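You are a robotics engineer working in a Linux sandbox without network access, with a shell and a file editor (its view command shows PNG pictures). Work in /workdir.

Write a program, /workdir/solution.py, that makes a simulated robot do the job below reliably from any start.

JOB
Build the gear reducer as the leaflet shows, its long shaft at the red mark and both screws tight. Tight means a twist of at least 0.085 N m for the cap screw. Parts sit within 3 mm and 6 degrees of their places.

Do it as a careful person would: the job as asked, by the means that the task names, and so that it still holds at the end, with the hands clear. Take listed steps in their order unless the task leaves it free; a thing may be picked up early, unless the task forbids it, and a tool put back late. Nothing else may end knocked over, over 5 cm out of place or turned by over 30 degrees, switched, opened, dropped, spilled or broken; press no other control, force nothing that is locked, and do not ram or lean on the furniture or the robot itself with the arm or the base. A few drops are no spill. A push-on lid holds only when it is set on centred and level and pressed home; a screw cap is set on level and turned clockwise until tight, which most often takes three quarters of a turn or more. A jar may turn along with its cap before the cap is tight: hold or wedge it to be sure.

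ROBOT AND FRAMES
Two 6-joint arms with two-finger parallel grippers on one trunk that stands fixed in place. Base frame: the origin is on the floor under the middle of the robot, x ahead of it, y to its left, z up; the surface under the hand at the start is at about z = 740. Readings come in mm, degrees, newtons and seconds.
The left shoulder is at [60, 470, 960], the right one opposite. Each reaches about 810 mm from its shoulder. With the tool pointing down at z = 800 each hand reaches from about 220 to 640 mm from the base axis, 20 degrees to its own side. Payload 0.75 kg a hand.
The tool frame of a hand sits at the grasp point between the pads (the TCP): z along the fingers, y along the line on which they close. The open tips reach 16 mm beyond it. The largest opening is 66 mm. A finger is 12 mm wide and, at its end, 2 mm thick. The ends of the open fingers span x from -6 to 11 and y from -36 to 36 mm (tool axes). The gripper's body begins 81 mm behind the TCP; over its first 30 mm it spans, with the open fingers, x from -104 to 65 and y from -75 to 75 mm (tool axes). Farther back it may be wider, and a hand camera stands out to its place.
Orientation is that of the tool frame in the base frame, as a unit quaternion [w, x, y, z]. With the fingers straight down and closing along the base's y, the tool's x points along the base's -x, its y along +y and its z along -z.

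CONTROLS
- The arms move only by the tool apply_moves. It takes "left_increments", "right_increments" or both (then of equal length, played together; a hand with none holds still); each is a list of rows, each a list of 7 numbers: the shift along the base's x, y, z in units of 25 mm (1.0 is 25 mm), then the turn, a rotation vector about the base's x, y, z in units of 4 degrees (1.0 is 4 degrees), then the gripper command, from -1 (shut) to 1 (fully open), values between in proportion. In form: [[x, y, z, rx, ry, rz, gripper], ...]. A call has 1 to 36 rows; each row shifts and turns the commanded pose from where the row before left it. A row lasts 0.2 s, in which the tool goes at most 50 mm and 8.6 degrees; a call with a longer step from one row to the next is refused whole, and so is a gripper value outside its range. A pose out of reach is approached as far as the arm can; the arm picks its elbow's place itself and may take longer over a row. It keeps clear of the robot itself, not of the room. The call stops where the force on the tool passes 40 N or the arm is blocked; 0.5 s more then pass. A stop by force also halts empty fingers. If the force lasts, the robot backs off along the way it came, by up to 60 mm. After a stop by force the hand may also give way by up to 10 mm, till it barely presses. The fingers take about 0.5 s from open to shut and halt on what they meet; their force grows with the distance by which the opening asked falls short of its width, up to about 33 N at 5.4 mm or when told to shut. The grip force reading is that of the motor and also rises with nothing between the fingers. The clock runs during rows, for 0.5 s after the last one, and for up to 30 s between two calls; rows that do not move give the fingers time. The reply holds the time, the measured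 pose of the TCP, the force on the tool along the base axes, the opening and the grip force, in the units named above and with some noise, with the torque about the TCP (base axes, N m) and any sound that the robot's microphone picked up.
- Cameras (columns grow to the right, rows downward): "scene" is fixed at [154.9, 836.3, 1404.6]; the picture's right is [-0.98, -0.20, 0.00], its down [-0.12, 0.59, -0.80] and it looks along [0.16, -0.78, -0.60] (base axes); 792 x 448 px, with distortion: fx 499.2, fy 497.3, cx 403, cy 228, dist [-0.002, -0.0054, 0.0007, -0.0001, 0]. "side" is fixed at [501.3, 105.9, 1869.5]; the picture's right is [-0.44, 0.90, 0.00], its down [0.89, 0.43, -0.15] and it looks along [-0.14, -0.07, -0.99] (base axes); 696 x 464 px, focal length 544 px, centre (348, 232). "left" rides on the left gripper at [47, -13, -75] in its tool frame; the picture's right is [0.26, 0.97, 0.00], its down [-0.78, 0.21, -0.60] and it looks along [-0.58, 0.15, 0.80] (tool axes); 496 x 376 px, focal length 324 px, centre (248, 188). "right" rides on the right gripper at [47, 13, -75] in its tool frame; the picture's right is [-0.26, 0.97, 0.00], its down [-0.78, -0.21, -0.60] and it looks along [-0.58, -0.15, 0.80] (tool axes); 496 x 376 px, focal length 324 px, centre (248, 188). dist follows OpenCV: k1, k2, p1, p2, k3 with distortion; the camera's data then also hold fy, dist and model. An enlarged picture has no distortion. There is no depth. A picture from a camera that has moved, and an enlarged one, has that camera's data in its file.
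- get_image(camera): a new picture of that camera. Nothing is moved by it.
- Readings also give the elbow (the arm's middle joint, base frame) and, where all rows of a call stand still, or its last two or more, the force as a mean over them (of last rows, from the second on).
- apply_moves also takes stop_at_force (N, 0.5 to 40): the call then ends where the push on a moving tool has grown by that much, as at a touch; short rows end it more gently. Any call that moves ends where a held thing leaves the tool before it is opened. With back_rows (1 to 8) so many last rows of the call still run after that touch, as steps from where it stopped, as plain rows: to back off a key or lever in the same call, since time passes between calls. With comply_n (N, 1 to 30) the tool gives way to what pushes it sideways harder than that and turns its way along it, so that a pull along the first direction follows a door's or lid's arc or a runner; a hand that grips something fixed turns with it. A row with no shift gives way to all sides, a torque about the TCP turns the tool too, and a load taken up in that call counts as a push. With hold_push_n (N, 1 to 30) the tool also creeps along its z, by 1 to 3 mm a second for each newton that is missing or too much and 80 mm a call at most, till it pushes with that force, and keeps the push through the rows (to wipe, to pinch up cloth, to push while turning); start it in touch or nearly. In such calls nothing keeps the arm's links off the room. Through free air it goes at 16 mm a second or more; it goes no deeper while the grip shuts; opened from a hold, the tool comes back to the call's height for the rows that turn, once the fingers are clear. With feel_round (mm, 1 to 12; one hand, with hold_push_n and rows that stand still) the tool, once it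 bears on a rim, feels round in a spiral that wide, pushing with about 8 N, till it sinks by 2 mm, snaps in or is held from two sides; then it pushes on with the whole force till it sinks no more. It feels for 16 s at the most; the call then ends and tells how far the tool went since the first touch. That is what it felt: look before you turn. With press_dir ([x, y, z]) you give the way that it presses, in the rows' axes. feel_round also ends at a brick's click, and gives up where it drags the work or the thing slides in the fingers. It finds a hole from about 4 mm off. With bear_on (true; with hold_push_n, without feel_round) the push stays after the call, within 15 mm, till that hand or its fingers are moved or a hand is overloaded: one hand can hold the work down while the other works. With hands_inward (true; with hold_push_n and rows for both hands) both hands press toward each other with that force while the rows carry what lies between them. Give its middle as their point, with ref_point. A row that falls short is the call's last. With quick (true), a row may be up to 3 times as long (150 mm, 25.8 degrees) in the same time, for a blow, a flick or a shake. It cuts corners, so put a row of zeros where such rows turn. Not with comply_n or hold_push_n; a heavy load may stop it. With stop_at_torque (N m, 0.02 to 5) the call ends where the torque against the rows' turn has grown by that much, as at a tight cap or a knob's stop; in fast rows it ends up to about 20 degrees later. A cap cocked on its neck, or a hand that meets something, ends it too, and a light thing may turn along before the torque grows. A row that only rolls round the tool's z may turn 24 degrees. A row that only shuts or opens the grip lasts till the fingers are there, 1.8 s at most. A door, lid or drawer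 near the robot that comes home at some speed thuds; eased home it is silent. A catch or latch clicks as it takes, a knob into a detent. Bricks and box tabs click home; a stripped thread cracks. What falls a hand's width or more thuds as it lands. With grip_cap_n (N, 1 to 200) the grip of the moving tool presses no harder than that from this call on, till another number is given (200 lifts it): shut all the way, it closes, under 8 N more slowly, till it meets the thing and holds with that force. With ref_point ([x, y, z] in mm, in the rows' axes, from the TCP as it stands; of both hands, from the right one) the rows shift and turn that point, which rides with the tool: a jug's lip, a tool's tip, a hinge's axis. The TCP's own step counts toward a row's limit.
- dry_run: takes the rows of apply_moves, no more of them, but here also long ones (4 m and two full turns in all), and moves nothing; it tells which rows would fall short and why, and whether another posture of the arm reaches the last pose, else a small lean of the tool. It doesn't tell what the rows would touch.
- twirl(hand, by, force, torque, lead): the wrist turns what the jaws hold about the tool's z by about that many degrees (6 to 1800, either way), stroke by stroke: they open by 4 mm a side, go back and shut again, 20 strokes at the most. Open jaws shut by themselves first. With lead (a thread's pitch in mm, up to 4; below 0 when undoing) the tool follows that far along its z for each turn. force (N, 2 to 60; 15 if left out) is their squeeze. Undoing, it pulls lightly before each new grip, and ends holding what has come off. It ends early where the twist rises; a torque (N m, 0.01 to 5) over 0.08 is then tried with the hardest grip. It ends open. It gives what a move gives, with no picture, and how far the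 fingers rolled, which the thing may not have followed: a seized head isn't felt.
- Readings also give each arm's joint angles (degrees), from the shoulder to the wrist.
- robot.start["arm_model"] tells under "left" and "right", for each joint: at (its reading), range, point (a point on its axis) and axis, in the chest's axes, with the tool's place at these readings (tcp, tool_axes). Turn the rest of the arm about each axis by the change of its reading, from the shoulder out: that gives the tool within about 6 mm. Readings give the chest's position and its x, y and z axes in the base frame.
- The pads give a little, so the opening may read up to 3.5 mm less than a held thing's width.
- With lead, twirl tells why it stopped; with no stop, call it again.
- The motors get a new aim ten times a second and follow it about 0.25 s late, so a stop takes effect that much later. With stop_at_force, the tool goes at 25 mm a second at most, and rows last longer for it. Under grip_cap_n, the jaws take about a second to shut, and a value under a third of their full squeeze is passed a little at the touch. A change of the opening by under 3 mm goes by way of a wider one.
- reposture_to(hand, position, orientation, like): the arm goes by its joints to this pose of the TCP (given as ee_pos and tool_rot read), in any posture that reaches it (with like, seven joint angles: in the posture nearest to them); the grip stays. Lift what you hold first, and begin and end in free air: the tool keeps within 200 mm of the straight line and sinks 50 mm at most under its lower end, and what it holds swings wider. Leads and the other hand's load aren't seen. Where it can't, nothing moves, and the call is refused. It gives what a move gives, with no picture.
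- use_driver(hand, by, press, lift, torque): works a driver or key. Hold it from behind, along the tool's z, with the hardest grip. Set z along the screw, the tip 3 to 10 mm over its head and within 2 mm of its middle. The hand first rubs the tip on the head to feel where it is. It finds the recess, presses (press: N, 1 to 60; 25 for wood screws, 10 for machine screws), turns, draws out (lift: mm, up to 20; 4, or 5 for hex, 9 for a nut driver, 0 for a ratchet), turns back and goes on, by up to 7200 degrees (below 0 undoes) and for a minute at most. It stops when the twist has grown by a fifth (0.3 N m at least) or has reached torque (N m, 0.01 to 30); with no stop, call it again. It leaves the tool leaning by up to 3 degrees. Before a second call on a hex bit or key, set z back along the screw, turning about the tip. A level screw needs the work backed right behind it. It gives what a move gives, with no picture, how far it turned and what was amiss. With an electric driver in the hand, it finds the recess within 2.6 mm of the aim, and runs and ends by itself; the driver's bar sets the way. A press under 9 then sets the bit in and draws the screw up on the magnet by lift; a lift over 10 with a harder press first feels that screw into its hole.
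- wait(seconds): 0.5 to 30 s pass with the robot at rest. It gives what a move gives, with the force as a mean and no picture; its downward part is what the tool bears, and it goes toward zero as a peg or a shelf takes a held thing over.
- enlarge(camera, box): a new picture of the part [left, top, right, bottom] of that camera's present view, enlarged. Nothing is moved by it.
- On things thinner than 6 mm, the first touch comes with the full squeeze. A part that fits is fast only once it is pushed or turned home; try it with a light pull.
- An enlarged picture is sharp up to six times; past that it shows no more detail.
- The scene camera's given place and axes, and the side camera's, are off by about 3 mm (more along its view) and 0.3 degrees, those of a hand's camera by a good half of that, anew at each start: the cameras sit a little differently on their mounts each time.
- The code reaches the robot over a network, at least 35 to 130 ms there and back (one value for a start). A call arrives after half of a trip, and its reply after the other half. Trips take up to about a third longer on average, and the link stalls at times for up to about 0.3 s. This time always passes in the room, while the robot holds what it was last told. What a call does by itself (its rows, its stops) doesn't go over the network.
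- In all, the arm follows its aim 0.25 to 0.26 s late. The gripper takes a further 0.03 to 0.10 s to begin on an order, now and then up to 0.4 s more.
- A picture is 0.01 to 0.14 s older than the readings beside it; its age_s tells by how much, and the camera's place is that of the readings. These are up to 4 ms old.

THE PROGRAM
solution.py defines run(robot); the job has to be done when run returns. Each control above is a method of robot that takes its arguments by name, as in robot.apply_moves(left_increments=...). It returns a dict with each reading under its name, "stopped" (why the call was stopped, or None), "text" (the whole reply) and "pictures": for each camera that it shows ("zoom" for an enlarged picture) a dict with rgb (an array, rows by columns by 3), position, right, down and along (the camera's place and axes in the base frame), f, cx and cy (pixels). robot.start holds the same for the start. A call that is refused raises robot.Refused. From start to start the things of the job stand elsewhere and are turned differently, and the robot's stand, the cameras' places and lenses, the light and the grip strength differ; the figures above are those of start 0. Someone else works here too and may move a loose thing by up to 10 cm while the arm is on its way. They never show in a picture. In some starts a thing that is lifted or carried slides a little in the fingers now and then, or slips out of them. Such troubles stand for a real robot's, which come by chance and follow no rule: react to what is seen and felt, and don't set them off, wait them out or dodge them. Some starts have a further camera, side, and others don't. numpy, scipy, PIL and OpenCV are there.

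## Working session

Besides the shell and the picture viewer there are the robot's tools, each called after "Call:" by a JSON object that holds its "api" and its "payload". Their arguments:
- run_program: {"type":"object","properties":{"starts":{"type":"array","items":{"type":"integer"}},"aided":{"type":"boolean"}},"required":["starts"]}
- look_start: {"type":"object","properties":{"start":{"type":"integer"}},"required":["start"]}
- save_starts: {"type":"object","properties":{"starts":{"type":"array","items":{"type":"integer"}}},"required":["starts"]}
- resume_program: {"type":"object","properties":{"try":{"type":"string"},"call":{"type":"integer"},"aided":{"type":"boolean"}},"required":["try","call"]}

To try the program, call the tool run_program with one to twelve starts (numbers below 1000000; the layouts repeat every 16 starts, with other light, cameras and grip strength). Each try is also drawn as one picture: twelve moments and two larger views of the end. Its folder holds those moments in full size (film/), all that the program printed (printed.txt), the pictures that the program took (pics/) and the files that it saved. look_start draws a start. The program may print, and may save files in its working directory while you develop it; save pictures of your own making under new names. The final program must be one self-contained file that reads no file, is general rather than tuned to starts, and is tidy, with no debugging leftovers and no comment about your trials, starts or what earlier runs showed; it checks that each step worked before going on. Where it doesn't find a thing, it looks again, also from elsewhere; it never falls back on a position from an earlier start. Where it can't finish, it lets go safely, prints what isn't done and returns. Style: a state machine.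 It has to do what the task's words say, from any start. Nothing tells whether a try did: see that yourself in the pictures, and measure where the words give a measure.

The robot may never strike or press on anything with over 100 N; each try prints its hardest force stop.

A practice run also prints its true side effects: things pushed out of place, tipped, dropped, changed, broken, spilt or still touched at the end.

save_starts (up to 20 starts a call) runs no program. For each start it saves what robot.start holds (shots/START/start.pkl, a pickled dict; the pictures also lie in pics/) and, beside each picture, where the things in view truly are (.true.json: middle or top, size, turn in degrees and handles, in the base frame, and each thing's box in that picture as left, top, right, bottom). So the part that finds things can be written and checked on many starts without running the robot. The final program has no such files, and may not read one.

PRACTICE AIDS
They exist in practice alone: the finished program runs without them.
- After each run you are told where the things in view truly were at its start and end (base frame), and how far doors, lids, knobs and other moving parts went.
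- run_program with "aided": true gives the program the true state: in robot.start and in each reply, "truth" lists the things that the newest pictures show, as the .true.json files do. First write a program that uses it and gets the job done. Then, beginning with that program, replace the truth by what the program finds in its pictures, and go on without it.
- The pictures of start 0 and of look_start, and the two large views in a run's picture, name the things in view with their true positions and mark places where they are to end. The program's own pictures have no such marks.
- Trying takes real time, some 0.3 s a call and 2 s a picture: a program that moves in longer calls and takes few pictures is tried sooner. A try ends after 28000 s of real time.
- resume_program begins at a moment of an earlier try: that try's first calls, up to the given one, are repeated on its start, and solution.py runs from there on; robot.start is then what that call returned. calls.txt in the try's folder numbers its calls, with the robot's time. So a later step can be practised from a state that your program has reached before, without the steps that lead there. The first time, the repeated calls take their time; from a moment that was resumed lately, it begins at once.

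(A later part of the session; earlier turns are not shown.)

```bash
cd /workdir; cat src/60_plan.py
```

```text
# ---------------------------------------------------------------- the leaflet's steps, and how to hold things for them

class Step:
    """A shape's place on the base, and the catches at which it may hang on its way down.

    A catch is a level, the method of Fitting that gets past it, and the size of that method's steps."""

    def __init__(self, shape, along, level, catches, play=2.5, pushes=3, slop=2.8, yaw=0.0):
        self.shape, self.along, self.place = shape, along, upright([along, 0, level], yaw)
        self.catches = [(height - level, cure, size) for height, cure, size in catches]
        self.entry = self.catches[0][0]
        self.hold = min(height for height, cure, _ in self.catches if cure != "mesh")  # past this, it is safe to let go
        self.play = play      # it is let go at most this far above its place,
        self.pushes = pushes  # or after so many pushes that get it no farther,
        self.slop = slop      # and must then be seen at most this far above or below

    def __str__(self):
        return "seating a %s, %+.0f mm along the base" % (self.shape.name, self.along)

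    def mouths(self, assembly, height):
        """What it has to go into or over at that height above its place."""
        return [assembly.mouth(along, self.place[2, 3] + height) for along in (Base.seats if self.shape is BAR else [self.along])]

    def mates(self, assembly):
        """The seated things that it has to fit."""
        return [thing for _, thing in self.mouths(assembly, self.entry) + [(None, assembly.partner(self))] if thing]

    def pose(self, reducer):
        """The pose in which it is to be seated; a gear's bore has to match its shaft."""
        return reducer.pose @ self.place @ spin(yaw_of(self.mates(reducer.shape)[0].pose) if self.shape.bore else 0.0)

    def offset(self, reducer, height):
        """How far the mouths at that height lie off its place."""
        middle = np.mean([point for point, _ in self.mouths(reducer.shape, height)], 0)
        return reducer.pose[:2, :2] @ (middle[:2] - self.place[:2, 3])


class Tightening:
    def __init__(self, along):
        self.shape, self.along = SCREW, along
        self.turned = 0.0  # degrees so far
        self.stops = 0     # strokes that have ended at the twist of a tight screw

    def __str__(self):
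        return "tightening the screw %+.0f mm along the base" % self.along


def leaflet():
    first, middle, last = Base.seats
    housings = list(zip((BLUE_HOUSING, GREEN_HOUSING, BLUE_HOUSING), Base.seats))
    foot, lower, upper, posts, top = 24.0, 43.0, 65.0, Base.height, Base.height + BAR.height
    long, short, flats = (foot + LONG_SHAFT.height, "seek", 2), (foot + SHORT_SHAFT.height, "seek", 2), (foot + 64.5, "swing", 8)
    teeth, lip = Gear.disc + 0.5, (long[0] - BAR.height, "seek", 2)
    return ([Step(shape, x, Base.plate, [(18.8, "corner", 6)], play=2.2, slop=1.7, yaw=90) for shape, x in housings]
            + [Step(BEARING, x, 28.4, [(Base.plate + shape.height, "seek", 0.8)], play=3, pushes=1, slop=2.2) for shape, x in housings]
            + [Step(shape, x, foot, [(40, "seek", 1.5)], slop=5)
               for shape, x in zip((LONG_SHAFT, SHORT_SHAFT, STEPPED_SHAFT), Base.seats)]
            + [Step(SMALL_GEAR, first, lower, [long, short, flats]),
               Step(LARGE_GEAR, middle, lower, [short, flats, (lower + teeth, "mesh", 2)]),
               Step(SMALL_GEAR, middle, upper, [short, flats]),
               Step(LARGE_GEAR, last, upper, [short, flats, (upper + teeth, "mesh", 2)]),
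               Step(BAR, 0, posts, [long, lip, short], slop=3.5)]
            + [Step(SCREW, x, SCREW_SEAT + THREAD, [(top, "seek", 1.2), (posts, "seek", 1.5)], play=3.5, pushes=1, slop=5)
               for x in Base.posts]
            + [Tightening(x) for x in Base.posts]
            + [Step(WHEEL, first, 108, [(long[0] - 2, "swing", 35)], pushes=4)])


SCREW_SEAT = Base.height + BAR.height - SCREW.shank  # the level of a tight screw's tip
THREAD = 6.5  # how far a screw stands out when it rests on the start of its thread
PITCHES, HEADINGS = np.arange(-35, 91, 5.0), np.arange(0, 360, 10.0)
GAP, RELEASE_GAP = 7.0, 4.0  # between each open finger and the thing
HOVER = 18.0  # how far over the first catch a held thing is lined up
HAND_OVER = 3.0  # what setting a thing down and taking it again adds to the strain of a plan


def hand_on(shape, T, heading, pitch):
    """The tool on a thing at T; the heading counts from the thing's own turn."""
    point = carry(T, [[0, 0, shape.pinch]])[0]
    lean = np.clip(PLATFORM[0] + 55 - point[0], 0, 14) if shape is BAR else 0.0  # away from the robot's stand
    return pinching(point, rot(1, lean) @ T[:3, :3] @ hand_pose(0, heading, pitch)[..., :3, :3])


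def squared(shape, in_hand):
    """A pose in the tool frame, after the closing fingers have set the thing square and in their middle."""
    point, axis = carry(in_hand, [[0, 0, shape.pinch]])[0], in_hand[:3, 2]
    return shift(y=-point[1]) @ about(point, from_twist(np.r_[np.degrees(np.cross(axis, axis * [1, 0, 1])), 0, 0, 0])) @ in_hand


def overhang(thing):
    """How far a thing rises above the point at which it is gripped."""
    return surroundings(thing, 0)[:, 2].max() - carry(thing.pose, [[0, 0, thing.shape.pinch]])[0, 2]


def every_grip(shape, T):
    """The tool poses on a thing at T, by pitch (rows) and heading."""
    pitch, heading = np.meshgrid(PITCHES, HEADINGS, indexing="ij")
    return hand_on(shape, T, heading, pitch)


def strain(arm, tools, rise):
    """How awkward it is for the arm to be at the tool poses, and up to rise above them; infinite out of reach."""
    ease = np.minimum(arm.ease(tools), arm.ease(shift(z=rise) @ tools))
    turned = tools @ pose(DOWN)
    askew = wrap(yaw_of(turned) - arm.bearing(tools[..., :3, 3]))
    return np.where(ease > 0, (tilt_of(turned) / 25) ** 2 + (askew / 80) ** 2 + np.maximum(0, 2 - ease / 10) ** 2, np.inf)


def awkwardness(bench, arm, tools, rise, points, without=None):
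    """The strain, and more where the points of the hand have little room or something has gone wrong before."""
    costs = strain(arm, tools, rise)
    for mishap in bench.mishaps:
        apart = to_twist((inv(mishap) @ tools).reshape(-1, 4, 4)) / [20, 20, 30, 25, 25, 25]
        costs += 3 * np.exp(-(apart ** 2).sum(1)).reshape(costs.shape)
    usable = np.isfinite(costs)
    room = bench.clearance(tools[usable], points, 9, without)
    costs[usable] += np.where(room < 0.7, np.inf, (3 - room / 3) ** 2 / 2)
    return costs


def taking(bench, arm, thing, without=None):
    """The awkwardness of every grip on a thing; the fingers have to close along a level line, and on its flats."""
    shape, tools = thing.shape, every_grip(thing.shape, thing.pose)
    usable = np.abs(tools[..., 2, 1]) < (0.25 if shape is BAR else 0.15)
    usable &= (HEADINGS % shape.grips == 0) | (not is_upright(thing.pose))
    costs = np.full(usable.shape, np.inf)
    costs[usable] = awkwardness(bench, arm, tools[usable], 35, hand_points(shape.width + 2 * GAP), without)
    return costs


def putting(bench, arm, step, tools):
    """The awkwardness of tool poses at a step's place; their last axis goes once round it."""
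    costs = awkwardness(bench, arm, tools, step.entry + HOVER, hand_points(step.shape.width + 2 * RELEASE_GAP, False))
    swing = int(max(size for _, _, size in step.catches) // 8)
    if isinstance(step.shape, Housing):  # it is tilted down on the side away from the arm
        costs += np.clip(6 - arm.ease(shift(*20 * unit(arm.bearing(step.pose(bench.reducer)[:3, 3]))) @ tools), 0, 16) / 2
    return costs + sum(2.0 * np.isinf(np.roll(costs, k, -1)) for k in range(-swing, swing + 1))


def setting_down(bench, arm, shape, tools, without=None):
    return awkwardness(bench, arm, tools, 35, hand_points(shape.width + 2 * GAP), without)


def pair(shape, take, put):
    """The best way to take and to put at one pitch: its cost, the pitch's row and the two headings' columns."""
    total = np.where((HEADINGS[:, None] - HEADINGS) % shape.fits == 0, take[:, :, None] + put[:, None, :], np.inf)
    return (total.min(), *np.unravel_index(total.argmin(), total.shape))


def outside(spots, points):
    """How far, seen from above, the spots lie outside the hull of the points."""
    outline = ConvexHull(points[:, :2]).equations
    return (spots[..., :2] @ outline[:, :2].T + outline[:, 2]).max(-1)


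def room_at(bench, shape, spots, without=None):
    return np.min([outside(spots, carry(T, solid.corners)) for T, solid in bench.bodies(without)], 0) - min(shape.radius, 45)


def free_spots(bench, shape, without=None):
    """Places on the table with room for the shape, and what the lack of more room costs at each."""
    spots = np.column_stack(grid(np.arange(200, 700, 25), np.arange(-600, 601, 25), [bench.table]))
    spots = spots[outside(spots, bench.area) < -min(shape.radius, 45) / 3]
    room = room_at(bench, shape, spots, without)
    return spots[room > 12], (np.maximum(0, 70 - room[room > 12]) / 30) ** 2


def likely_spots(spots, costs, count):
    """The cheapest spots that lie some way from each other."""
    chosen = []
    for k in np.argsort(costs)[:np.isfinite(costs).sum()]:
        if len(chosen) < count and all(norm(spots[k] - other) > 60 for other in chosen):
            chosen.append(spots[k])
    return chosen


class Leg:
    """An arm takes a thing with a grip, to its place or, where there is a spot, to that spot on the table."""

    def __init__(self, cost, arm, thing, row, column, spot=None):
        self.cost, self.arm, self.thing, self.spot = cost, arm, thing, spot
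        self.pitch, self.heading = PITCHES[row], HEADINGS[column]

    def tool(self):
        return hand_on(self.thing.shape, self.thing.pose, self.heading, self.pitch)


def legs_by_a_spot(bench, shape, thing, first, take, second, put):
    """Legs that bring the thing to where it can be taken again, by the second arm, and put in its place."""
    spots, costs = free_spots(bench, shape, thing)
    for arm, other_end in ((first, take), (second, put)):
        tools = hand_pose(spots[:, None] + [0, 0, shape.pinch], arm.bearing(spots)[:, None], PITCHES)
        costs = costs + (strain(arm, tools, 35) + other_end.min(1)).min(1)
    for spot in likely_spots(spots, costs, 3):
        down, up = (setting_down(bench, arm, shape, every_grip(shape, pose(p=spot)), thing) for arm in (first, second))
        for k in np.flatnonzero(HEADINGS < shape.fits):
            cost, row, column, _ = pair(shape, take, np.roll(down, -k, 1))
            cost += pair(shape, np.roll(up, -k, 1), put)[0] + HAND_OVER * (2 if shape is SCREW else 1)
            yield Leg(cost, first, thing, row, column, upright(spot, HEADINGS[k]))


def laid(shape, spot):
    """The poses in which a rod may be laid on the spot."""
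    return upright(spot, HEADINGS[::3]) @ shift(x=-shape.height / 2) @ shape.lies


def legs_to_turn(bench, thing, first, take, second, put):
    """Legs that lay a fallen rod down again, so that the second arm can take it from its upper end."""
    shape = thing.shape
    spots, costs = free_spots(bench, shape, thing)
    costs = costs + sum(strain(arm, hand_pose(spots, arm.bearing(spots), 0), 35) for arm in (first, second))
    put = np.where(PITCHES[:, None] < 50, np.minimum(put, 15), put)  # with such a grip it can be stood on the table
    for spot in likely_spots(spots, costs, 4):
        for P in laid(shape, spot):
            down, up = (taking(bench, arm, Thing(shape, P), thing) for arm in (first, second))
            cost, row, column, _ = pair(shape, take, down)
            yield Leg(cost + pair(shape, up, put)[0] + HAND_OVER, first, thing, row, column, P)


def best_leg(bench, step):
    """The next leg toward doing the step, or None; a thing that lies loose on the base is taken first."""
    shape, footprint = step.shape, surroundings(bench.reducer, 0)
    things = [thing for thing in bench.all_of(shape) if outside(middle_of(thing), footprint) < 0] or bench.all_of(shape)
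    puts = {arm: putting(bench, arm, step, every_grip(shape, step.pose(bench.reducer))) for arm in bench.arms}
    takes = {(arm, thing): taking(bench, arm, thing) for arm in bench.arms for thing in things}
    legs = []
    for (arm, thing), take in takes.items():
        cost, row, column, _ = pair(shape, take, puts[arm])
        legs.append(Leg(cost, arm, thing, row, column))
    first, thing = min(takes, key=lambda key: takes[key].min())
    second = min(puts, key=lambda arm: puts[arm].min())
    if shape is not BAR and takes[first, thing].min() + puts[second].min() + HAND_OVER < min(leg.cost for leg in legs):
        legs += legs_by_a_spot(bench, shape, thing, first, takes[first, thing], second, puts[second])
    if not is_upright(thing.pose) and np.isinf(min(leg.cost for leg in legs)):
        for arm in bench.arms:
            legs += legs_to_turn(bench, thing, first, takes[first, thing], arm, puts[arm] + HAND_OVER * (arm is not second))
    return min((leg for leg in legs if np.isfinite(leg.cost)), key=lambda leg: leg.cost, default=None)


def aim_at_place(bench, arm, step):
    """The turn about the vertical with which the arm had best seat its load, or None if it can't."""
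    costs = putting(bench, arm, step, step.pose(bench.reducer) @ spin(HEADINGS) @ inv(arm.in_hand))
    costs[HEADINGS % step.shape.fits > 0] = np.inf
    return HEADINGS[costs.argmin()] if np.isfinite(costs.min()) else None


def aim_at_table(bench, arm, spot=None):
    """The pose in which the arm had best set its load down, on the spot if it can; or None."""
    shape = arm.load
    spots, costs = free_spots(bench, shape)
    costs = costs + strain(arm, upright(spots[:, None], HEADINGS[::3]) @ inv(arm.in_hand), 35).min(1)
    choices = [upright(point, HEADINGS) for point in likely_spots(spots, costs, 4)]
    if shape.lies is not None:
        near = likely_spots(spots, norm(spots - arm.tool()[:3, 3], axis=1), 4)
        choices += [(laid(shape, point)[:, None] @ spin(HEADINGS)).reshape(-1, 4, 4) for point in near]
    if spot is not None:
        choices.insert(0, spot @ spin(HEADINGS[HEADINGS % shape.fits == 0]))
    for poses in choices:
        poses = poses[np.abs((poses @ inv(arm.in_hand))[:, 2, 1]) < 0.3]
        costs = awkwardness(bench, arm, poses @ inv(arm.in_hand), 35, hand_points(shape.width + 2 * RELEASE_GAP, False))
        if np.isfinite(costs).any():
            return poses[costs.argmin()]
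    return None


def vantage(bench, arm, tool, point, mates=()):
    """A pose near the tool's, with the load above all of the reducer, from which the mates and much round the point show."""
    reducer = bench.reducer
    ahead = np.r_[unit(yaw_of(tool @ pose(DOWN))), 0]
    lowest = carry(tool, bench.moving_points(arm))[:, 2].min()
    back, side, up = grid((0, 40, 80, 130, 190), (-100, -45, 0, 45, 100), max(bench.table + 135 - lowest, 0) + np.array([0, 30]))
    tools = pose(p=np.outer(-back, ahead) + np.outer(side, np.cross([0, 0, 1], ahead)) + np.outer(up, [0, 0, 1])) @ tool
    points = carry(reducer.pose, own_edges(reducer.shape, carry(inv(reducer.pose), [(tools[0] @ arm.lens())[:3, 3]])[0])[:, :3])
    weights = np.where(norm(points[:, :2] - point[:2], axis=1) < 80, 1.0, 0.4)
    tops = [carry(reducer.pose @ thing.pose, [[0, 0, thing.shape.height - down] for down in (0, 15)]) for thing in mates]
    scores = 20 * np.minimum(arm.ease(tools) - 2, 0) - np.hypot(back, side) / 3 - up / 3
    scores += 5 * (bench.clearance(tools, bench.moving_points(arm), 12) - 12)
    for k, option in enumerate(tools):
        view = bench.view_from(arm, option)
        load = Thing(arm.load, option @ arm.in_hand).bodies() if arm.load else []
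        seen, *shown = (view.inside(view.pixels(some)) & unhidden(some, view.T[:3, 3], view.screens + load, margin)
                        for some, margin in [(points, 1)] + [(top, 7) for top in tops])
        scores[k] += min(weights[seen].sum(), 140) + 25 * np.sum(shown)
    return tools[scores.argmax()]


Strokes = namedtuple("Strokes", "arm pitch first last")  # each goes from the first heading to the last


def stroke_plan(bench, head):
    """The strokes with which a screw's head is best turned; None if no arm reaches it."""
    options = []
    for arm in bench.arms:
        for pitch in np.arange(0, 56, 5.0):
            headings = arm.bearing(head) + np.arange(-140, 141, 5.0)
            tools = hand_pose(head, headings, pitch)
            ease = np.minimum(arm.ease(tools), arm.ease(shift(z=12) @ tools))
            ease[ease > 0] *= bench.clearance(tools[ease > 0], hand_points(SCREW.width + 2 * RELEASE_GAP, False), 5) > 2
            for margin in (0, 4, 8):
                ends = np.flatnonzero(np.diff(np.r_[0, ease > margin, 0])).reshape(-1, 2)
                options += [(headings[b - 1] - headings[a] - 1.5 * pitch + 10 * margin,
                             Strokes(arm, pitch, headings[b - 1], headings[a])) for a, b in ends if b - a > 4]
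    return max(options, key=lambda option: option[0])[1] if options else None
```

```bash
cd /workdir; cat src/55_finding.py
```

```text
# ---------------------------------------------------------------- finding things

STANDING = (1, 1, 90, 20, 20, 4)
LYING = (8, 8, 8, 10, 10, 10)
NOTICED = (BEARING, BLUE_HOUSING, GREEN_HOUSING, SMALL_GEAR, LARGE_GEAR, WHEEL)  # even where they aren't looked for


def is_upright(T):
    return tilt_of(T) < 45


def middle_of(thing):
    return carry(thing.pose, [[0, 0, thing.shape.height / 2]])[0]


def either_way(thing):
    """Its pose and, if it is lying, that pose rolled a little and with the ends swapped."""
    if is_upright(thing.pose):
        return thing.pose
    return about(middle_of(thing), spin(np.array([0, 0, 180, 180]))) @ thing.pose @ spin(np.array([0, 30, 0, 30]))


def oriented(view, shape, T):
    """Of the poses that look like T by the shape's own edges, the one whose bore is turned as in the picture."""
    if shape.bore:
        match = fit(view, shape.bore, T @ spin(shape.bore.turns(T)), (0.1, 0.1, 90, 1, 1, 0.1), 1, pivot=shape.height)
        turns = np.arange(-90, 90, shape.period)
        if match.quality > 0.6:
            return T @ spin(turns[np.abs(wrap(turns - yaw_of(inv(T) @ match.pose), shape.bore.period)).argmin()])
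    return T


def identify(bench, arm, view, point, options):
    """The thing that shows at the point, or None; an option is a shape, a pose in which it may rest and turns to try."""
    confirmed = []
    for shape, rest, turns in options:
        spot = carry(rest, [shape.spot])[0]
        level = bench.support(point + [0, 0, 12]) if rest is shape.lies else bench.table
        guesses = upright(view.on_level(view.pixels([point])[0], level + spot[2]), turns) @ pose(p=-spot) @ rest
        spread, pivot = (LYING, shape.spot[2]) if rest is shape.lies else (STANDING if bench.things else LOOSELY, 0.0)
        rough = fit(view, shape, guesses, spread, shape.span, pivot=pivot)
        if rough.quality > 0.4 and rough.share > 0.35:
            close = bench.look(arm, surroundings(Thing(shape, rough.pose), 12))
            match = fit(close, shape, either_way(Thing(shape, rough.pose)), spread, 6, pivot=pivot)
            match = fit(close, shape, match.pose, spread, pivot=pivot)
            say("  identify", shape.name, rough.quality, rough.share, match.quality, match.share, match.pose[:3, 3], yaw_of(match.pose), tilt_of(match.pose), show(shape.name, close, (shape, match.pose, ())))  #dev
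            if match.quality > (0.7 if rest is shape.lies else 0.6) and match.share > (0.7 if shape is BAR else 0.5):
                confirmed.append((match.count, Thing(shape, oriented(close, shape, match.pose))))
    return max(confirmed, key=lambda entry: entry[0])[1] if confirmed else None


def set_on_support(bench, thing, eye):
    """Moves a thing that was just seen along the line of sight, till it rests on what lies under it."""
    T = thing.pose
    if is_upright(T):
        level = bench.support(T[:3, 3], thing)
        if thing.shape is BAR and T[2, 3] > level + 6:
            level += STICKS.height
        thing.pose = upright(eye + (T[:3, 3] - eye) * (level - eye[2]) / (T[2, 3] - eye[2]), yaw_of(T))
    else:
        lowest = [min(carry(T, solid.corners), key=lambda corner: corner[2]) for solid in thing.shape.solids]
        gap, sight = min(point[2] - bench.support(point, thing) for point in lowest), middle_of(thing) - eye
        thing.pose = pose(p=-gap * sight / sight[2]) @ T


def register(bench, thing, wanted):
    """Enters a thing that was found: as a new one if one is missing, else as a known one that has been moved."""
    def distance(other):
        return norm(middle_of(other) - middle_of(thing))

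    twin = min(bench.all_of(thing.shape), key=distance, default=None)
    if twin and distance(twin) < (15 if thing.shape in wanted else 125):
        twin.pose = thing.pose
    elif thing.shape is BASE:
        bench.reducer.pose = thing.pose
        bench.things.append(bench.reducer)
    elif thing.shape in wanted:
        bench.things.append(thing)
        if not len(bench.area):
            bench.things += [Thing(shape, thing.pose @ T) for shape, T in COMES_WITH.get(thing.shape, [])]


def notice(bench, arm, missing):
    """Takes a picture and enters what it shows and isn't known yet; missing tells which shapes are looked for."""
    view = bench.look(arm)
    view.screens += arm.held().bodies() if arm.load else []
    show("search", view)  #dev
    seated = [Thing(thing.shape, bench.reducer.pose @ thing.pose) for thing in bench.reducer.shape.things]

    def is_new(point, things):
        reached = point[0] > 100 and min(norm(point[:2] - other.shoulder[:2]) for other in bench.arms) < 800
        known = [body for thing in things for body in thing.bodies()]
        return reached and unhidden(point[None], view.T[:3, 3], view.screens + known, 1.0)[0]

    def enter(point, options):
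        thing = identify(bench, arm, view, point, options)
        if thing:
            set_on_support(bench, thing, view.T[:3, 3])
            register(bench, thing, missing())

    for area, paint, pixel in sorted(view.patches(bench.table + 12), key=lambda patch: -patch[0]):
        point = view.on_level(pixel, bench.table)
        shapes = [shape for shape in dict.fromkeys([*missing(), *(NOTICED if bench.things else ())])
                  if shape.paint == paint and shape.patch[0] < area < shape.patch[1]]
        if shapes and is_new(point, [thing for thing in bench.things + seated
                                     if thing is not bench.reducer and paint in (thing.shape.paint, "odd")]):
            enter(point, [(shape, shape.stands, shape.turns(shape.stands)) for shape in shapes])
    for stand in list(bench.things):
        for shape, T in COMES_WITH.get(stand.shape, []):
            thing = Thing(shape, stand.pose @ T)
            vacant = all(norm(other.pose[:3, 3] - thing.pose[:3, 3]) > 15 for other in bench.all_of(shape))
            if shape in missing() and vacant and view.inside(view.pixels([middle_of(thing)]), 40)[0] and sight_loose(bench, arm, thing, 0.6):
                bench.things.append(thing)
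    for shape in missing():
        if shape.lies is not None:
            rods = (rod for rod in view.rods(bench.table + 10, shape.thickness, shape.height)
                    if is_new(view.on_level(view.pixels([rod[0]])[0], bench.table + 25), bench.things))
            for point, direction in islice(rods, 6):
                if shape in missing():
                    enter(point, [(shape, shape.lies, direction + np.array([-5, 0, 5, 175, 180, 185]))])


def search(bench, missing, near=None, looks=24):
    """Looks over the table from one place after another, first near the point, till nothing is missing."""
    cells = np.column_stack(grid(np.arange(190, 740, 30), np.arange(-630, 631, 30), [bench.table + 10]))
    interest = np.ones(len(cells)) if near is None else 0.003 + np.exp(-norm(cells[:, :2] - near[:2], axis=1) / 70)
    options = []
    for arm in bench.arms:
        bearing, reach, pitch, turn = grid(np.arange(-72, 13, 12), (290, 390, 480), (-20, 0), (-30, 0, 30))
        bearing = bearing * np.sign(arm.shoulder[1])
        points = np.c_[arm.shoulder[:2] + reach[:, None] * unit(bearing), np.full(len(reach), bench.table + 250)]
        tools = hand_pose(points, bearing + turn, pitch)
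        for tool in tools[arm.ease(tools) > 3]:
            view = bench.view_from(arm, tool)
            seen = view.inside(view.pixels(cells), 35) & (norm(cells - view.T[:3, 3], axis=1) < 480)
            seen[seen] = unhidden(cells[seen], view.T[:3, 3], finger_bodies(tool, MAX_OPENING), 7)
            options.append((arm, tool, seen))

    def gain(option):
        other, goal, covered = option
        return interest[covered].sum() / (1 + norm(goal[:3, 3] - other.tool()[:3, 3]) / 600 + 0.6 * (other is not arm))

    for _ in range(looks):
        if not missing():
            return
        arm, tool, seen = options.pop(int(np.argmax([gain(option) for option in options])))
        arm.grip = MAX_OPENING
        bench.make_way_for(arm)
        bench.travel(arm, tool)
        notice(bench, arm, missing)
        interest[seen] *= 0.15


def sight_loose(bench, arm, thing, quality=0.48):
    """Measures the pose of a loose thing near where it is taken to be; tells whether it is there."""
    shape, old = thing.shape, thing.pose
    view, others = bench.look(arm, surroundings(thing, 14)), bench.bodies(thing)
    turns = shape.turns(old)
    turned = about(middle_of(thing), spin(turns[(np.abs(turns) < 9.1) | (np.ptp(turns) < 60)]))
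    guesses, pivot = turned[:, None] @ either_way(thing), 0.0 if is_upright(old) else shape.pinch
    match = Match(old)
    for spread in ((1, 1, 90, 20, 20, 0.7), (3, 3, 90, 20, 20, 4)) if is_upright(old) else (LYING,):
        if match.quality < 0.7:
            other = fit(view, shape, fit(view, shape, guesses, spread, 14, others, pivot).pose, spread, 0, others, pivot)
            match = other if other.quality > match.quality + 0.1 else match
    T = match.pose
    level = min((old[2, 3], bench.support(T[:3, 3], thing)), key=lambda z: abs(z - T[2, 3]))
    if match.quality > 0.45 and abs(level - T[2, 3]) < 5 and tilt_of(T) < 6:
        eye = view.T[:3, 3]
        T = upright(eye + (T[:3, 3] - eye) * (level - eye[2]) / (T[2, 3] - eye[2]), yaw_of(T))
        match = fit(view, shape, T, (0.3, 0.3, 90, 20, 20, 1), 0, others, shape.pinch)
        T = upright([*carry(match.pose, [[0, 0, shape.pinch]])[0, :2], level], yaw_of(oriented(view, shape, match.pose)))
    say("  inspect", shape.name, match.quality, match.count, to_twist(inv(old) @ match.pose), yaw_of(T), show(shape.name, view, (shape, match.pose, others)), truth_near(bench, thing))  #dev
    if match.quality < quality or match.count < 14:
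        return False
    thing.pose = T
    if not is_upright(T):
        set_on_support(bench, thing, view.T[:3, 3])
        thing.pose = thing.pose if norm(thing.pose[:3, 3] - T[:3, 3]) < 4 else T
    return True


def inspect(bench, arm, thing):
    """Measures a loose thing under the hand, if need be from elsewhere; takes it off the list if it isn't there."""
    if not any(sight_loose(bench, arm, thing) for _ in chain([None], other_views(bench, arm, middle_of(thing), 1))):
        bench.things.remove(thing)
        raise Lost(thing.shape, thing.pose[:3, 3], "isn't where it was")


def sight_load(bench, arm):
    """Measures how the load sits in the fingers, where it may have slid or swivelled; tells whether that worked."""
    shape = arm.load
    slides = shift(z=-np.arange(0, shape.height - shape.pinch + 1, 5.0))
    view = bench.look(arm, np.vstack([surroundings(Thing(shape, arm.held().pose @ T), 6) for T in slides[[0, -1]]]))
    others, spread = bench.bodies(), (3, 3, 3, 2, 2, 2)

    def best(poses):
        rough = fit(view, shape, view.tool @ poses, spread, 3, others, shape.pinch)
        return fit(view, shape, rough.pose, spread, 0, others, shape.pinch)

    match = best(arm.in_hand)
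    if match.quality < 0.7:
        swivels = about(PINCH, pose(rot(1, np.arange(-24, 25, 8.0))))
        other = best(swivels[:, None] @ arm.in_hand @ slides)
        match = other if other.quality > match.quality + 0.12 and other.count > match.count else match
    say("  held", match.quality, match.count, to_twist(inv(view.tool @ arm.in_hand @ shift(z=shape.pinch)) @ match.pose @ shift(z=shape.pinch)), arm.opening(), show("held", view, (shape, match.pose, others)))  #dev
    if match.quality > 0.5 and match.count > 15:
        arm.in_hand = inv(view.tool) @ match.pose
        return True
    return False


def sight_base(bench, arm, point, wide=False):
    """Measures the reducer's pose in a picture of the part round the point; tells whether enough of it showed."""
    reducer, old = bench.reducer, bench.reducer.pose
    view = bench.look(arm, None if wide else point + box_points(-70, 70, -70, 70, -30, 0, 140))
    others = (Thing(arm.load, view.tool @ arm.in_hand).bodies() if arm.load else []) + bench.bodies(reducer)
    guess, spread = shift(z=bench.table - old[2, 3]) @ old, (0.3, 0.3, 1.5 if wide else 0.6, 4, 4, 1.2)
    match = fit(view, reducer.shape, guess, spread, 5, others)
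    for span, turns in ((25, np.arange(-8, 9, 2)), (110, np.arange(-30, 31, 3))):
        if wide and match.quality < 0.6:
            rough = fit(view, reducer.shape, guess @ spin(turns), (0.3, 0.3, 9, 90, 90, 1), span, others)
            other = fit(view, reducer.shape, rough.pose, spread, 5, others)
            match = other if other.count > max(match.count, 60) else match
    say("  base", match.quality, match.count, to_twist(inv(old) @ match.pose), show("base", view, (reducer.shape, match.pose, others)))  #dev
    if match.quality > 0.5 and match.count > (18 if match.quality > 0.7 else 45):
        here, turned = carry(inv(old), [point]), spin(yaw_of(match.pose))
        reducer.pose = pose(p=(carry(match.pose, here) - carry(turned, here))[0]) @ turned
        reducer.pose[2, 3] = np.clip(reducer.pose[2, 3], bench.table - 2, bench.table + 2)
        return True
    return False


def other_views(bench, arm, point, count):
    """Takes the arm to one place after another from which its camera sees the point."""
    for distance, turn in ((260, -35), (260, 35), (340, 0), (220, 0))[:count]:
        tools = bench.viewpoints(arm, point, (distance, distance + 40), (0, 15, 30), turn + np.array([-15, 0, 15]))
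        if len(tools):
            bench.travel(arm, tools[arm.ease(tools).argmax()])
            yield


def find_reducer(bench, arm):
    """Looks for the reducer from other places, with the other hand where this one is full; gives the arm that saw it."""
    middle = bench.reducer.pose[:3, 3] + [0, 0, 40]
    for looker in sorted(bench.arms, key=lambda other: (other.load is not None, other is not arm)):
        bench.make_way_for(looker)
        if not looker.load:
            looker.grip = MAX_OPENING
        if any(sight_base(bench, looker, middle, wide=True) for _ in other_views(bench, looker, middle, 4)):
            return looker
    raise Setback("the base isn't where it was")


def sight_seated(bench, arm, step, thing):
    """Measures the pose of a thing that was let go in its place; gives its turn and shift from there, or None."""
    reducer, shape = bench.reducer, thing.shape
    place = step.place @ spin(yaw_of(inv(reducer.pose @ step.place) @ thing.pose))
    expected = Thing(shape, reducer.pose @ place)
    view, others = bench.look(arm, surroundings(expected, 40)), bench.bodies()
    frame = fit(view, reducer.shape, reducer.pose, (0.3, 0.3, 1, 3, 3, 1), 3, expected.bodies() + bench.bodies(reducer))
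    P = (frame.pose if frame.quality > 0.5 and frame.count > 30 else reducer.pose) @ place
    turned = P @ spin(shape.turns(P) if shape.period < 180 else np.zeros(1))

    def best(heights, spread):
        rough = fit(view, shape, turned[:, None] @ shift(z=heights), spread, 2, others, shape.pinch)
        return fit(view, shape, rough.pose, spread, 0, others, shape.pinch)

    match = seated = best([0.0], (1, 1, 5, 1.5, 1.5, 1))
    free = best(np.arange(0, step.entry + 3, 4.0), (4, 4, 5, 2, 2, 4))
    if free.quality > seated.quality + 0.1 and free.count > seated.count:
        match = free
    miss = to_twist(inv(P) @ match.pose)
    say("  seated", frame.quality, frame.count, "|", seated.quality, seated.count, to_twist(inv(P) @ seated.pose), "|", free.quality, free.count, to_twist(inv(P) @ free.pose), show("check", view, (shape, match.pose, others), (reducer.shape, frame.pose, expected.bodies())), truth_near(bench, thing))  #dev
    if match.quality < 0.5 or match.count < 14:
        return None
    thing.pose = expected.pose @ inv(P) @ match.pose
    return miss


def check_seated(bench, arm, step, thing, felt):
    """Whether a thing that was let go sits in its place; felt tells that the hand had brought it all the way down.

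    Where the first picture leaves a doubt, more are taken."""
    place = bench.reducer.pose @ step.place
    views, doubts = other_views(bench, arm, place[:3, 3] + [0, 0, thing.shape.height], 3), 0
    slop, aside = (max(step.slop, 0.6 * step.hold), 7) if felt and step.hold > 5 else (step.slop, 3.5)
    for _ in chain([None], views):
        miss = sight_seated(bench, arm, step, thing)
        if miss is None:
            continue
        if abs(miss[5]) < slop and norm(miss[3:5]) < aside and norm(miss[:2]) < aside:
            return True
        doubts += 1
        if doubts > 1:
            break
    return False


def sight_part(bench, arm, thing, point):
    """Measures anew, near the point, a thing in the reducer, which may have turned, leant over or, being a screw, sunk."""
    reducer, shape = bench.reducer, thing.shape
    guess = Thing(shape, reducer.pose @ thing.pose)
    points = surroundings(guess, 8)
    points[:, 2] = np.maximum(points[:, 2], points[:, 2].max() - 30)
    view = bench.look(arm, point + box_points(-35, 35, -35, 35, 0, 1, 70) if shape is BAR else points)
    others = [(reducer.pose @ T, solid) for other in [Thing(BASE, np.eye(4))] + reducer.shape.things
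              if other is not thing for T, solid in other.bodies()] + (arm.held().bodies() if arm.load else [])
    heights = np.array([-2.0, 0.0, 2.0]) if shape is SCREW else np.zeros(1)
    guesses = guess.pose @ spin(shape.turns(guess.pose) if shape.period < 180 else np.zeros(1))[:, None] @ shift(z=heights)
    spread = (0.1, 0.1, 1, 4, 4, 0.5) if shape is BAR else (0.5, 0.5, 5, 2, 2, 0.5 + heights[-1])
    match = fit(view, shape, guesses, spread, 3, others, shape.height)
    match = fit(view, shape, match.pose, spread, 0, others, shape.height)
    T = inv(reducer.pose) @ match.pose
    say("   part", shape.name, match.quality, match.count, carry(T, [[0, 0, shape.height]])[0], yaw_of(T), "was", thing.pose[:2, 3], yaw_of(thing.pose), show("part", view, (shape, match.pose, others)))  #dev
    quality, count = (0.7, 25) if isinstance(shape, Shaft) else (0.55, 14)
    if match.quality > quality and match.count > count:
        level = max(T[2, 3], SCREW_SEAT - 1) if shape is SCREW else thing.pose[2, 3]
        reducer.pose = reducer.pose @ shift(*reducer.shape.seat(thing, T, level))
```

```bash
cd /workdir; cat src/20_arm.py src/50_bench.py
```

```text
# ---------------------------------------------------------------- the arms

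MAX_OPENING = 66.0
JOINT_LEVER = np.array([9.0, 9.0, 6.0, 3.5, 3.5, 1.0])  # mm at the tool for a degree at the joint


class Arm:
    """One arm: kinematics, calibration and motion. Poses are true poses unless they are called read."""

    def __init__(self, robot, side):
        self.robot, self.side = robot, side
        start = robot.start
        model = start["arm_model"][side]
        points = np.array(model["point"]) + start["chest position"]
        tool = pose(Rotation.from_matrix(np.transpose(model["tool_axes"])).as_matrix(),
                    np.add(model["tcp"], start["chest position"]))
        self.shoulder = points[1]
        self.upper, self.fore = norm(points[3] - points[1]), norm(points[5] - points[3])
        self.hand = norm(tool[:3, 3] - points[5])
        ahead, _, up = rot(2, -self.bearing(points[5])) @ (points[3] - points[1])
        self.bend = np.degrees(np.arctan2(ahead, up)) - model["at"][1]
        self.reply = start
        self.mount = inv(self.read()) @ camera_pose(start["pictures"][side])
        self.errors = np.zeros(18)  # of the joints' zeros, the camera's seat and the arm's own seat
        joints = self.inverse(self.read())
        self.command = self.forward(joints + self.slack(joints)[0])  # a guess at first, as the robot doesn't tell it
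        self.grip = MAX_OPENING
        self.load, self.in_hand = None, None  # the shape that it holds, and its pose in the tool frame

    def forward(self, q):
        q = np.asarray(q, float)
        waist = rot(2, q[..., 0])
        fore = waist @ rot(1, q[..., 1] + q[..., 2])
        R = fore @ rot(2, q[..., 3]) @ rot(1, q[..., 4]) @ rot(2, q[..., 5])
        upper = (waist @ rot(1, q[..., 1] + self.bend))[..., 2]
        return pose(R, self.shoulder + self.upper * upper + self.fore * fore[..., 2] + self.hand * R[..., 2])

    def inverse(self, T):
        """Joint angles, elbow up; a pose that is too far gives the stretched arm."""
        wrist = T[..., :3, 3] - self.hand * T[..., :3, 2] - self.shoulder
        reach = np.minimum(norm(wrist, axis=-1), self.upper + self.fore - 1e-6)
        waist = np.degrees(np.arctan2(wrist[..., 1], wrist[..., 0]))
        line = np.degrees(np.arctan2(norm(wrist[..., :2], axis=-1), wrist[..., 2]))
        rise, fall = (np.degrees(np.arccos(np.clip((a * a + reach ** 2 - b * b) / (2 * a * reach), -1, 1)))
                      for a, b in ((self.upper, self.fore), (self.fore, self.upper)))
        W = np.swapaxes(rot(2, waist) @ rot(1, line + fall), -1, -2) @ T[..., :3, :3]
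        return np.stack([waist, line - rise - self.bend, rise + fall + self.bend,
                         np.degrees(np.arctan2(W[..., 1, 2], W[..., 0, 2])), tilt_of(W),
                         np.degrees(np.arctan2(W[..., 2, 1], -W[..., 2, 0]))], -1)

    def stand(self):
        return pose(p=self.shoulder) @ from_twist(self.errors[12:]) @ pose(p=-self.shoulder)

    def at(self, q):
        """The tool's true pose at these joint readings."""
        return self.stand() @ self.forward(q + self.errors[:6])

    def joints(self, T):
        """The joint readings at which the tool truly has this pose."""
        return self.inverse(inv(self.stand()) @ T) - self.errors[:6]

    def ease(self, T):
        """Degrees to spare at the tightest joint; negative out of reach."""
        q = self.joints(T)
        low, high = [-120, -60, 22, -80, 12, -172], [120, 67, 150, 80, 123, 172]
        return np.minimum(q - low, high - q).min(-1)

    def bearing(self, points):
        """The direction in which points lie from the shoulder."""
        return np.degrees(np.arctan2(points[..., 1] - self.shoulder[1], points[..., 0] - self.shoulder[0]))

    def read(self):
        w, x, y, z = self.reply[self.side + "_tool_rot"]
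        return pose(Rotation.from_quat([x, y, z, w]).as_matrix(), self.reply[self.side + "_ee_pos"])

    def tool(self):
        return self.at(self.inverse(self.read()))

    def lens(self):
        """The camera's pose in the tool frame."""
        return self.mount @ from_twist(self.errors[6:12])

    def opening(self):
        return self.reply[self.side + "_opening"]

    def force(self): return np.array(self.reply[self.side + "_wrist_force"])  #dev
    def held(self):
        """The load where it is now."""
        return Thing(self.load, self.tool() @ self.in_hand)

    def slack(self, q):
        """How far each joint's command has to lead it against gravity, and how much more against friction."""
        upper, fore = (np.sin(np.radians(angle)) for angle in (q[..., 1] + self.bend, q[..., 1] + q[..., 2]))
        hand = (rot(2, -q[..., 0]) @ self.forward(q)[..., :3, :3])[..., 2]
        elbow = 0.42 * fore + 0.1 * hand[..., 0]
        shoulder = np.abs(0.66 * upper + elbow)
        none = np.zeros_like(elbow)
        return (np.stack([none, -1.35 * shoulder, -1.05 * elbow, none, none, none], -1),
                np.stack([none, 0.65 * shoulder, none, none, none, none], -1) + [0.12, 0.22, 0.38, 0.16, 0.2, 0.15])

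    def send(self, commands, **options):
        """Plays read poses as rows; returns why the robot stopped, or None."""
        stopped = None
        for first in range(0, len(commands), 36):
            rows, before = [], self.command
            for T in commands[first:first + 36]:
                step = np.r_[(T[:3, 3] - before[:3, 3]) / 25, turn_of(T @ inv(before)) / 4]
                rows.append(step.tolist() + [2 * self.grip / MAX_OPENING - 1])
                before = T
            self.reply = self.robot.apply_moves(**{self.side + "_increments": rows}, **options)
            stopped = self.reply["stopped"]
            self.command = self.read() if stopped else before
            if stopped:
                break
        if self.load and self.opening() < 0.6 * self.load.width - 2:
            shape, self.load = self.load, None
            raise Lost(shape, self.tool()[:3, 3], "slipped from the fingers")
        return stopped

    def follow(self, path, speed=40.0, turn=7.0, free=True, **options):
        """Moves along joint readings (rows of six), starting and ending gently, and allows for sag and friction."""
        here = self.inverse(self.read())
        path = np.vstack([here, path])
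        sag, friction = self.slack(path)
        aims, heading = [self.inverse(self.command)], np.zeros(6)
        for k in range(1, len(path)):
            step = path[k] - path[k - 1]
            heading = np.where(np.abs(step) * JOINT_LEVER > 0.2, np.sign(step), heading)
            aims.append(path[k] + sag[k] + friction[k] * heading)
        fine = np.vstack([np.linspace(a, b, 12, endpoint=False) for a, b in zip(aims, aims[1:])] + [aims[-1]])
        poses = self.forward(fine)
        rows = np.maximum(norm(np.diff(poses[:, :3, 3], axis=0), axis=1) / speed,
                          norm(turn_of(poses[1:] @ inv(poses[:-1])), axis=1) / turn)
        progress = np.r_[0, np.cumsum(rows + 1e-6)]
        count = max(int(progress[-1]), 1)
        while True:
            count += 1
            pace = np.minimum(np.minimum(np.arange(1, count + 1) * 0.35, np.arange(count, 0, -1) * 0.25), 1)
            if pace.sum() >= progress[-1]:
                break
        marks = np.cumsum(pace) / pace.sum() * progress[-1]
        stopped = self.send(self.forward(np.stack([np.interp(marks, progress, column) for column in fine.T], 1)), **options)
        there = self.inverse(self.read())
        MOVES.append((self.side, here, path, aims[-1], there, speed, self.load and self.load.name, self.force(), self.reply[self.side + "_moment"], free))  #dev
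        if free and not stopped:
            lag = aims[-1] - there - sag[-1]
            expected = np.where((there - path[-2]) * heading > 0.05, friction[-1] * heading,
                                np.clip(lag, -friction[-1], friction[-1]))
            self.command = self.forward(aims[-1] + 0.6 * (expected - lag))
        return stopped

    def straight(self, T):
        """Tool poses along the straight way to the pose."""
        here = self.tool()
        count = 1 + int(max(norm(T[:3, 3] - here[:3, 3]) / 15, norm(turn_of(T @ inv(here))) / 10))
        return np.array([between(here, T, (k + 1) / count) for k in range(count)])

    def line(self, T, speed=20.0, **options):
        return self.follow(self.joints(self.straight(T)), speed, **options)

    def lift(self, height, speed=10.0, **options):
        """Moves straight up, as far as the arm's reach allows."""
        tools = shift(z=np.linspace(0, height, 9)) @ self.tool()
        ease = self.ease(tools)
        return self.line(tools[ease > min(ease[0], 0) - 4][-1], speed, **options)

    def settle(self, T, tolerance=1.0, speed=20.0):
        """Moves to the pose and makes up for what the soft joints leave over."""
        for attempt in range(4):
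            miss = to_twist(inv(T) @ self.tool())
            if norm(miss[3:]) < tolerance and norm(miss[:3]) < max(tolerance, 0.8):
                return
            if (attempt and norm(miss[3:]) > 12 - 2 * attempt) or (attempt < 3 and self.line(T, speed)):
                raise Setback("the %s hand met something on its way" % self.side)

    def set_grip(self, opening, **options):
        self.grip = float(np.clip(opening, 0, MAX_OPENING))
        return self.send([self.command] * 2, **options)


def camera_pose(picture):
    axes = np.transpose([picture["right"], picture["down"], picture["along"]])
    return pose(Rotation.from_matrix(axes).as_matrix(), picture["position"])


# ---------------------------------------------------------------- what is known of the bench, and moving over it

DOWN = np.diag([-1.0, 1.0, -1.0])
TABLE = 740.0  # about; the calibration finds it
PLATFORM = (174.0, 830.0)  # the front and the top of the robot's own stand
LOOSELY = (6, 6, 90, 60, 60, 40)  # how far a fit may turn (degrees) and shift (mm) from its guess
ERROR_SPREAD = np.array([1.5] * 3 + [2.5] * 3 + [0.2] * 3 + [1.5] * 3 + [0.5, 0.5, 0.1, 5, 5, 2])  # of Arm.errors


def pinching(point, R):
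    """The tool, turned by R, with the point between its fingers and toward the pads' lower corner."""
    pinch = PINCH - np.clip(6 * R[..., 2, :1], -3.5, 3.5) * [1, 0, 0]
    return pose(R, point - (R @ pinch[..., None])[..., 0])


def hand_pose(point, heading, pitch, lean=0.0):
    """The tool on the point, its camera looking toward heading and its fingers pitched that way."""
    return pinching(point, rot(2, heading) @ rot(0, lean) @ rot(1, -np.asarray(pitch)) @ DOWN)


def surroundings(thing, margin):
    """Points round a thing, for an enlarged picture of it."""
    corners = np.vstack([carry(T, solid.corners) for T, solid in thing.bodies()])
    return np.vstack([corners + step for step in np.c_[margin * unit([0, 90, 180, 270]), np.zeros(4)]])


class Bench:
    def __init__(self, robot):
        self.robot = robot
        self.arms = [Arm(robot, "left"), Arm(robot, "right")]
        self.table = TABLE
        self.reducer = Thing(Assembly(), np.eye(4))
        self.things = []  # all that is known to stand on the table, the reducer included
        self.area = np.zeros((0, 2))  # points that are known to lie on the table
        self.fingers = {}
        self.mishaps = []  # tool poses at which something has gone wrong

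    def bodies(self, without=None):
        return [body for thing in self.things if thing is not without for body in thing.bodies()]

    def all_of(self, shape):
        return [thing for thing in self.things if thing.shape is shape]

    def support(self, point, without=None):
        """The level of what lies under the point."""
        tops = [carry(T, solid.corners)[:, 2].max() for T, solid in self.bodies(without)
                if solid.hides(carry(inv(T), [[*point[:2], self.table]]), carry(inv(T), [[*point[:2], 2000]])[0], 0)[0]]
        return max([self.table] + [top for top in tops if top < point[2] + 12])

    # ---- looking

    def view_from(self, arm, tool, picture=None):
        """What the arm's camera shows with the tool there; without a picture, only its geometry is of use."""
        view = View(picture or self.robot.start["pictures"][arm.side], tool @ arm.lens(), finger_bodies(tool, arm.opening()))
        view.tool = tool
        return view

    def look(self, arm, points=None):
        """A picture from the arm's camera, enlarged round the points if there are any."""
        if points is None:
            picture = self.robot.get_image(camera=arm.side)["pictures"][arm.side]
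        else:
            whole = self.view_from(arm, arm.tool())
            pixels = np.clip(whole.pixels(points), 0, whole.size)
            half = whole.size * np.clip(((pixels.max(0) - pixels.min(0)) / whole.size).max(), 1 / 6, 1) / 2
            middle = np.clip((pixels.max(0) + pixels.min(0)) / 2, half, whole.size - half)
            box = np.r_[middle - half, middle + half].round(1).tolist()
            picture = self.robot.enlarge(camera=arm.side, box=box)["pictures"]["zoom"]
        snapshot(self, arm)  #dev
        return self.view_from(arm, arm.at(arm.inverse(camera_pose(picture) @ inv(arm.mount))), picture)

    def measure_fingers(self, arm, picture):
        """Measures, in a whole picture, where the camera sits with respect to the open fingers."""
        match = fit(View(picture, arm.mount), Fingers(), np.eye(4), (0.15, 0.15, 0.15, 2, 2, 2), 4)
        if match.quality > 0.8:
            self.fingers[arm] = inv(arm.mount) @ match.pose, match.weights([0.1] * 3 + [0.15] * 3)
            arm.errors[6:12] = to_twist(inv(arm.mount) @ inv(match.pose) @ arm.mount)

    def calibrate(self, sightings):
        """Finds the joints' zeros, the cameras' seats, the table's height and the base's pose; gives what is left over.

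        A sighting is the arm's number, its joint readings, the base's pose in the camera's frame and the weights of that."""
        sides, joints, seen, weights = (np.array(column) for column in zip(*sightings))

        def places(x):
            found = np.zeros_like(seen)
            for k, arm in enumerate(self.arms):
                arm.errors, own = x[18 * k:18 * k + 18], sides == k
                found[own] = arm.at(joints[own]) @ arm.lens() @ seen[own]
            return found

        def misses(x):
            bases = weights @ to_twist(inv(upright(x[36:39], x[39])) @ places(x))[..., None]
            seats = [weight @ to_twist(arm.lens() @ fingers) for arm, (fingers, weight) in self.fingers.items()]
            return np.r_[x[:36] / np.tile(ERROR_SPREAD, 2), (x[38] - TABLE) / 2, np.ravel(seats), bases.ravel()]

        x = np.concatenate([arm.errors for arm in self.arms])
        first = places(x)[0]
        x = least_squares(misses, np.r_[x, first[:2, 3], self.table, yaw_of(first)], loss="soft_l1", f_scale=2.0, ftol=1e-4).x
        self.table, self.reducer.pose = x[38], upright(x[36:39], x[39])
        return np.sqrt(np.mean(misses(x)[37:] ** 2))

    # ---- moving

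    def clearance(self, tools, points, limit=40.0, without=None):
        """For each tool pose, how near the points (tool frame) and the palm come to the table or to a thing."""
        world = carry(tools, points).reshape(-1, 3)
        nearest = np.minimum(np.minimum(world[:, 2] - self.table, limit), (world[:, ::2] - PLATFORM).max(1))
        for thing in self.things if len(world) else []:
            corners = surroundings(thing, limit)
            around = within(world, corners.min(0), corners.max(0) + limit)
            for T, solid in thing.bodies() if len(around) and thing is not without else []:
                corners = carry(T, solid.corners)
                near = around[within(world[around], corners.min(0) - limit, corners.max(0) + limit)]
                nearest[near] = np.minimum(nearest[near], solid.depth(carry(inv(T), world[near])))
        spines = np.vstack([[0, 0, 0]] + [carry(T, solid.spine) for T, solid in self.bodies(without)])
        spines = carry(inv(tools), spines)[:, :, None]
        palm = np.maximum(PALM[:, ::2] - spines, spines - PALM[:, 1::2]).max(-1).min((1, 2)) - 6
        return np.minimum(nearest.reshape(len(tools), len(points)).min(-1), palm)

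    def moving_points(self, arm):
        points = hand_points(max(arm.opening(), arm.grip))
        if arm.load:
            points = np.vstack([points] + [carry(arm.in_hand, solid.corners * [k, 1, 1])
                                           for solid in arm.load.solids for k in np.linspace(0, 1, 8)])
        return points

    def travel(self, arm, goal):
        """Takes the tool to the goal, in an arch as high as it takes to pass over the things."""
        start, end = arm.joints(arm.tool()), arm.joints(goal)
        share = np.linspace(0, 1, 25)[:, None]
        level = arm.at(start + (end - start) * share)
        points = self.moving_points(arm)
        ends = self.clearance(level[[0, -1]], points)
        along = np.r_[0, np.cumsum(norm(np.diff(level[:, :3, 3], axis=0), axis=1))]
        wanted = np.minimum(25, np.minimum(ends[0] - 1 + along / 3, ends[1] - 1 + (along[-1] - along) / 3))
        options = []
        for top in self.table + np.arange(0, 300, 25):
            tools = level.copy()
            tools[:, 2, 3] = np.maximum(tools[:, 2, 3], top)
            path = arm.joints(tools)
            path[:, 2] = np.maximum(path[:, 2], min(start[2], end[2], 24))
            spare = (self.clearance(arm.at(path), points, 26) - wanted).min()
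            options.append((min(spare, 0), -top, path))
            if spare >= 0:
                break
        path = max(options, key=lambda option: option[:2])[2]
        rise, fall = (np.linspace(a, b, 5) for a, b in ((start, path[0]), (path[-1], end)))
        if max(o[0] for o in options) < -2: say("   tight travel", arm.side, goal[:3, 3], max(o[:2] for o in options))  #dev
        if arm.follow(np.vstack([rise[1:], path[1:], fall[1:]]), 25.0 if arm.load else 35.0):
            raise Setback("the %s hand was stopped on its way" % arm.side)

    def park(self, arm):
        """Takes the arm out to its own side, high over the table."""
        goal = hand_pose(np.r_[arm.shoulder[0] + 300, arm.shoulder[1] * 1.1, self.table + 240], 0, 0)
        if norm(arm.tool()[:3, 3] - goal[:3, 3]) > 40:
            self.travel(arm, goal)

    def make_way_for(self, arm):
        for other in self.arms:
            if other is not arm:
                self.park(other)

    def viewpoints(self, arm, point, distances, pitches, turns, leans=(0,), room=30.0):
        """The tool poses, of those asked for, from which the camera sees the point over the fingers and the hand is free."""
        distance, pitch, turn, lean = grid(distances, pitches, turns, leans)
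        tools = hand_pose(np.zeros(3), arm.bearing(point) + turn, pitch, lean)
        sight = arm.mount[:3, 3] + (arm.mount[:3, :3] @ [0, -0.25, 0.97]) * distance[:, None]
        tools[:, :3, 3] = point - (tools[:, :3, :3] @ sight[..., None])[..., 0]
        tools = tools[arm.ease(tools) > 5]
        return tools[self.clearance(tools, self.moving_points(arm), room + 1) > room]
```

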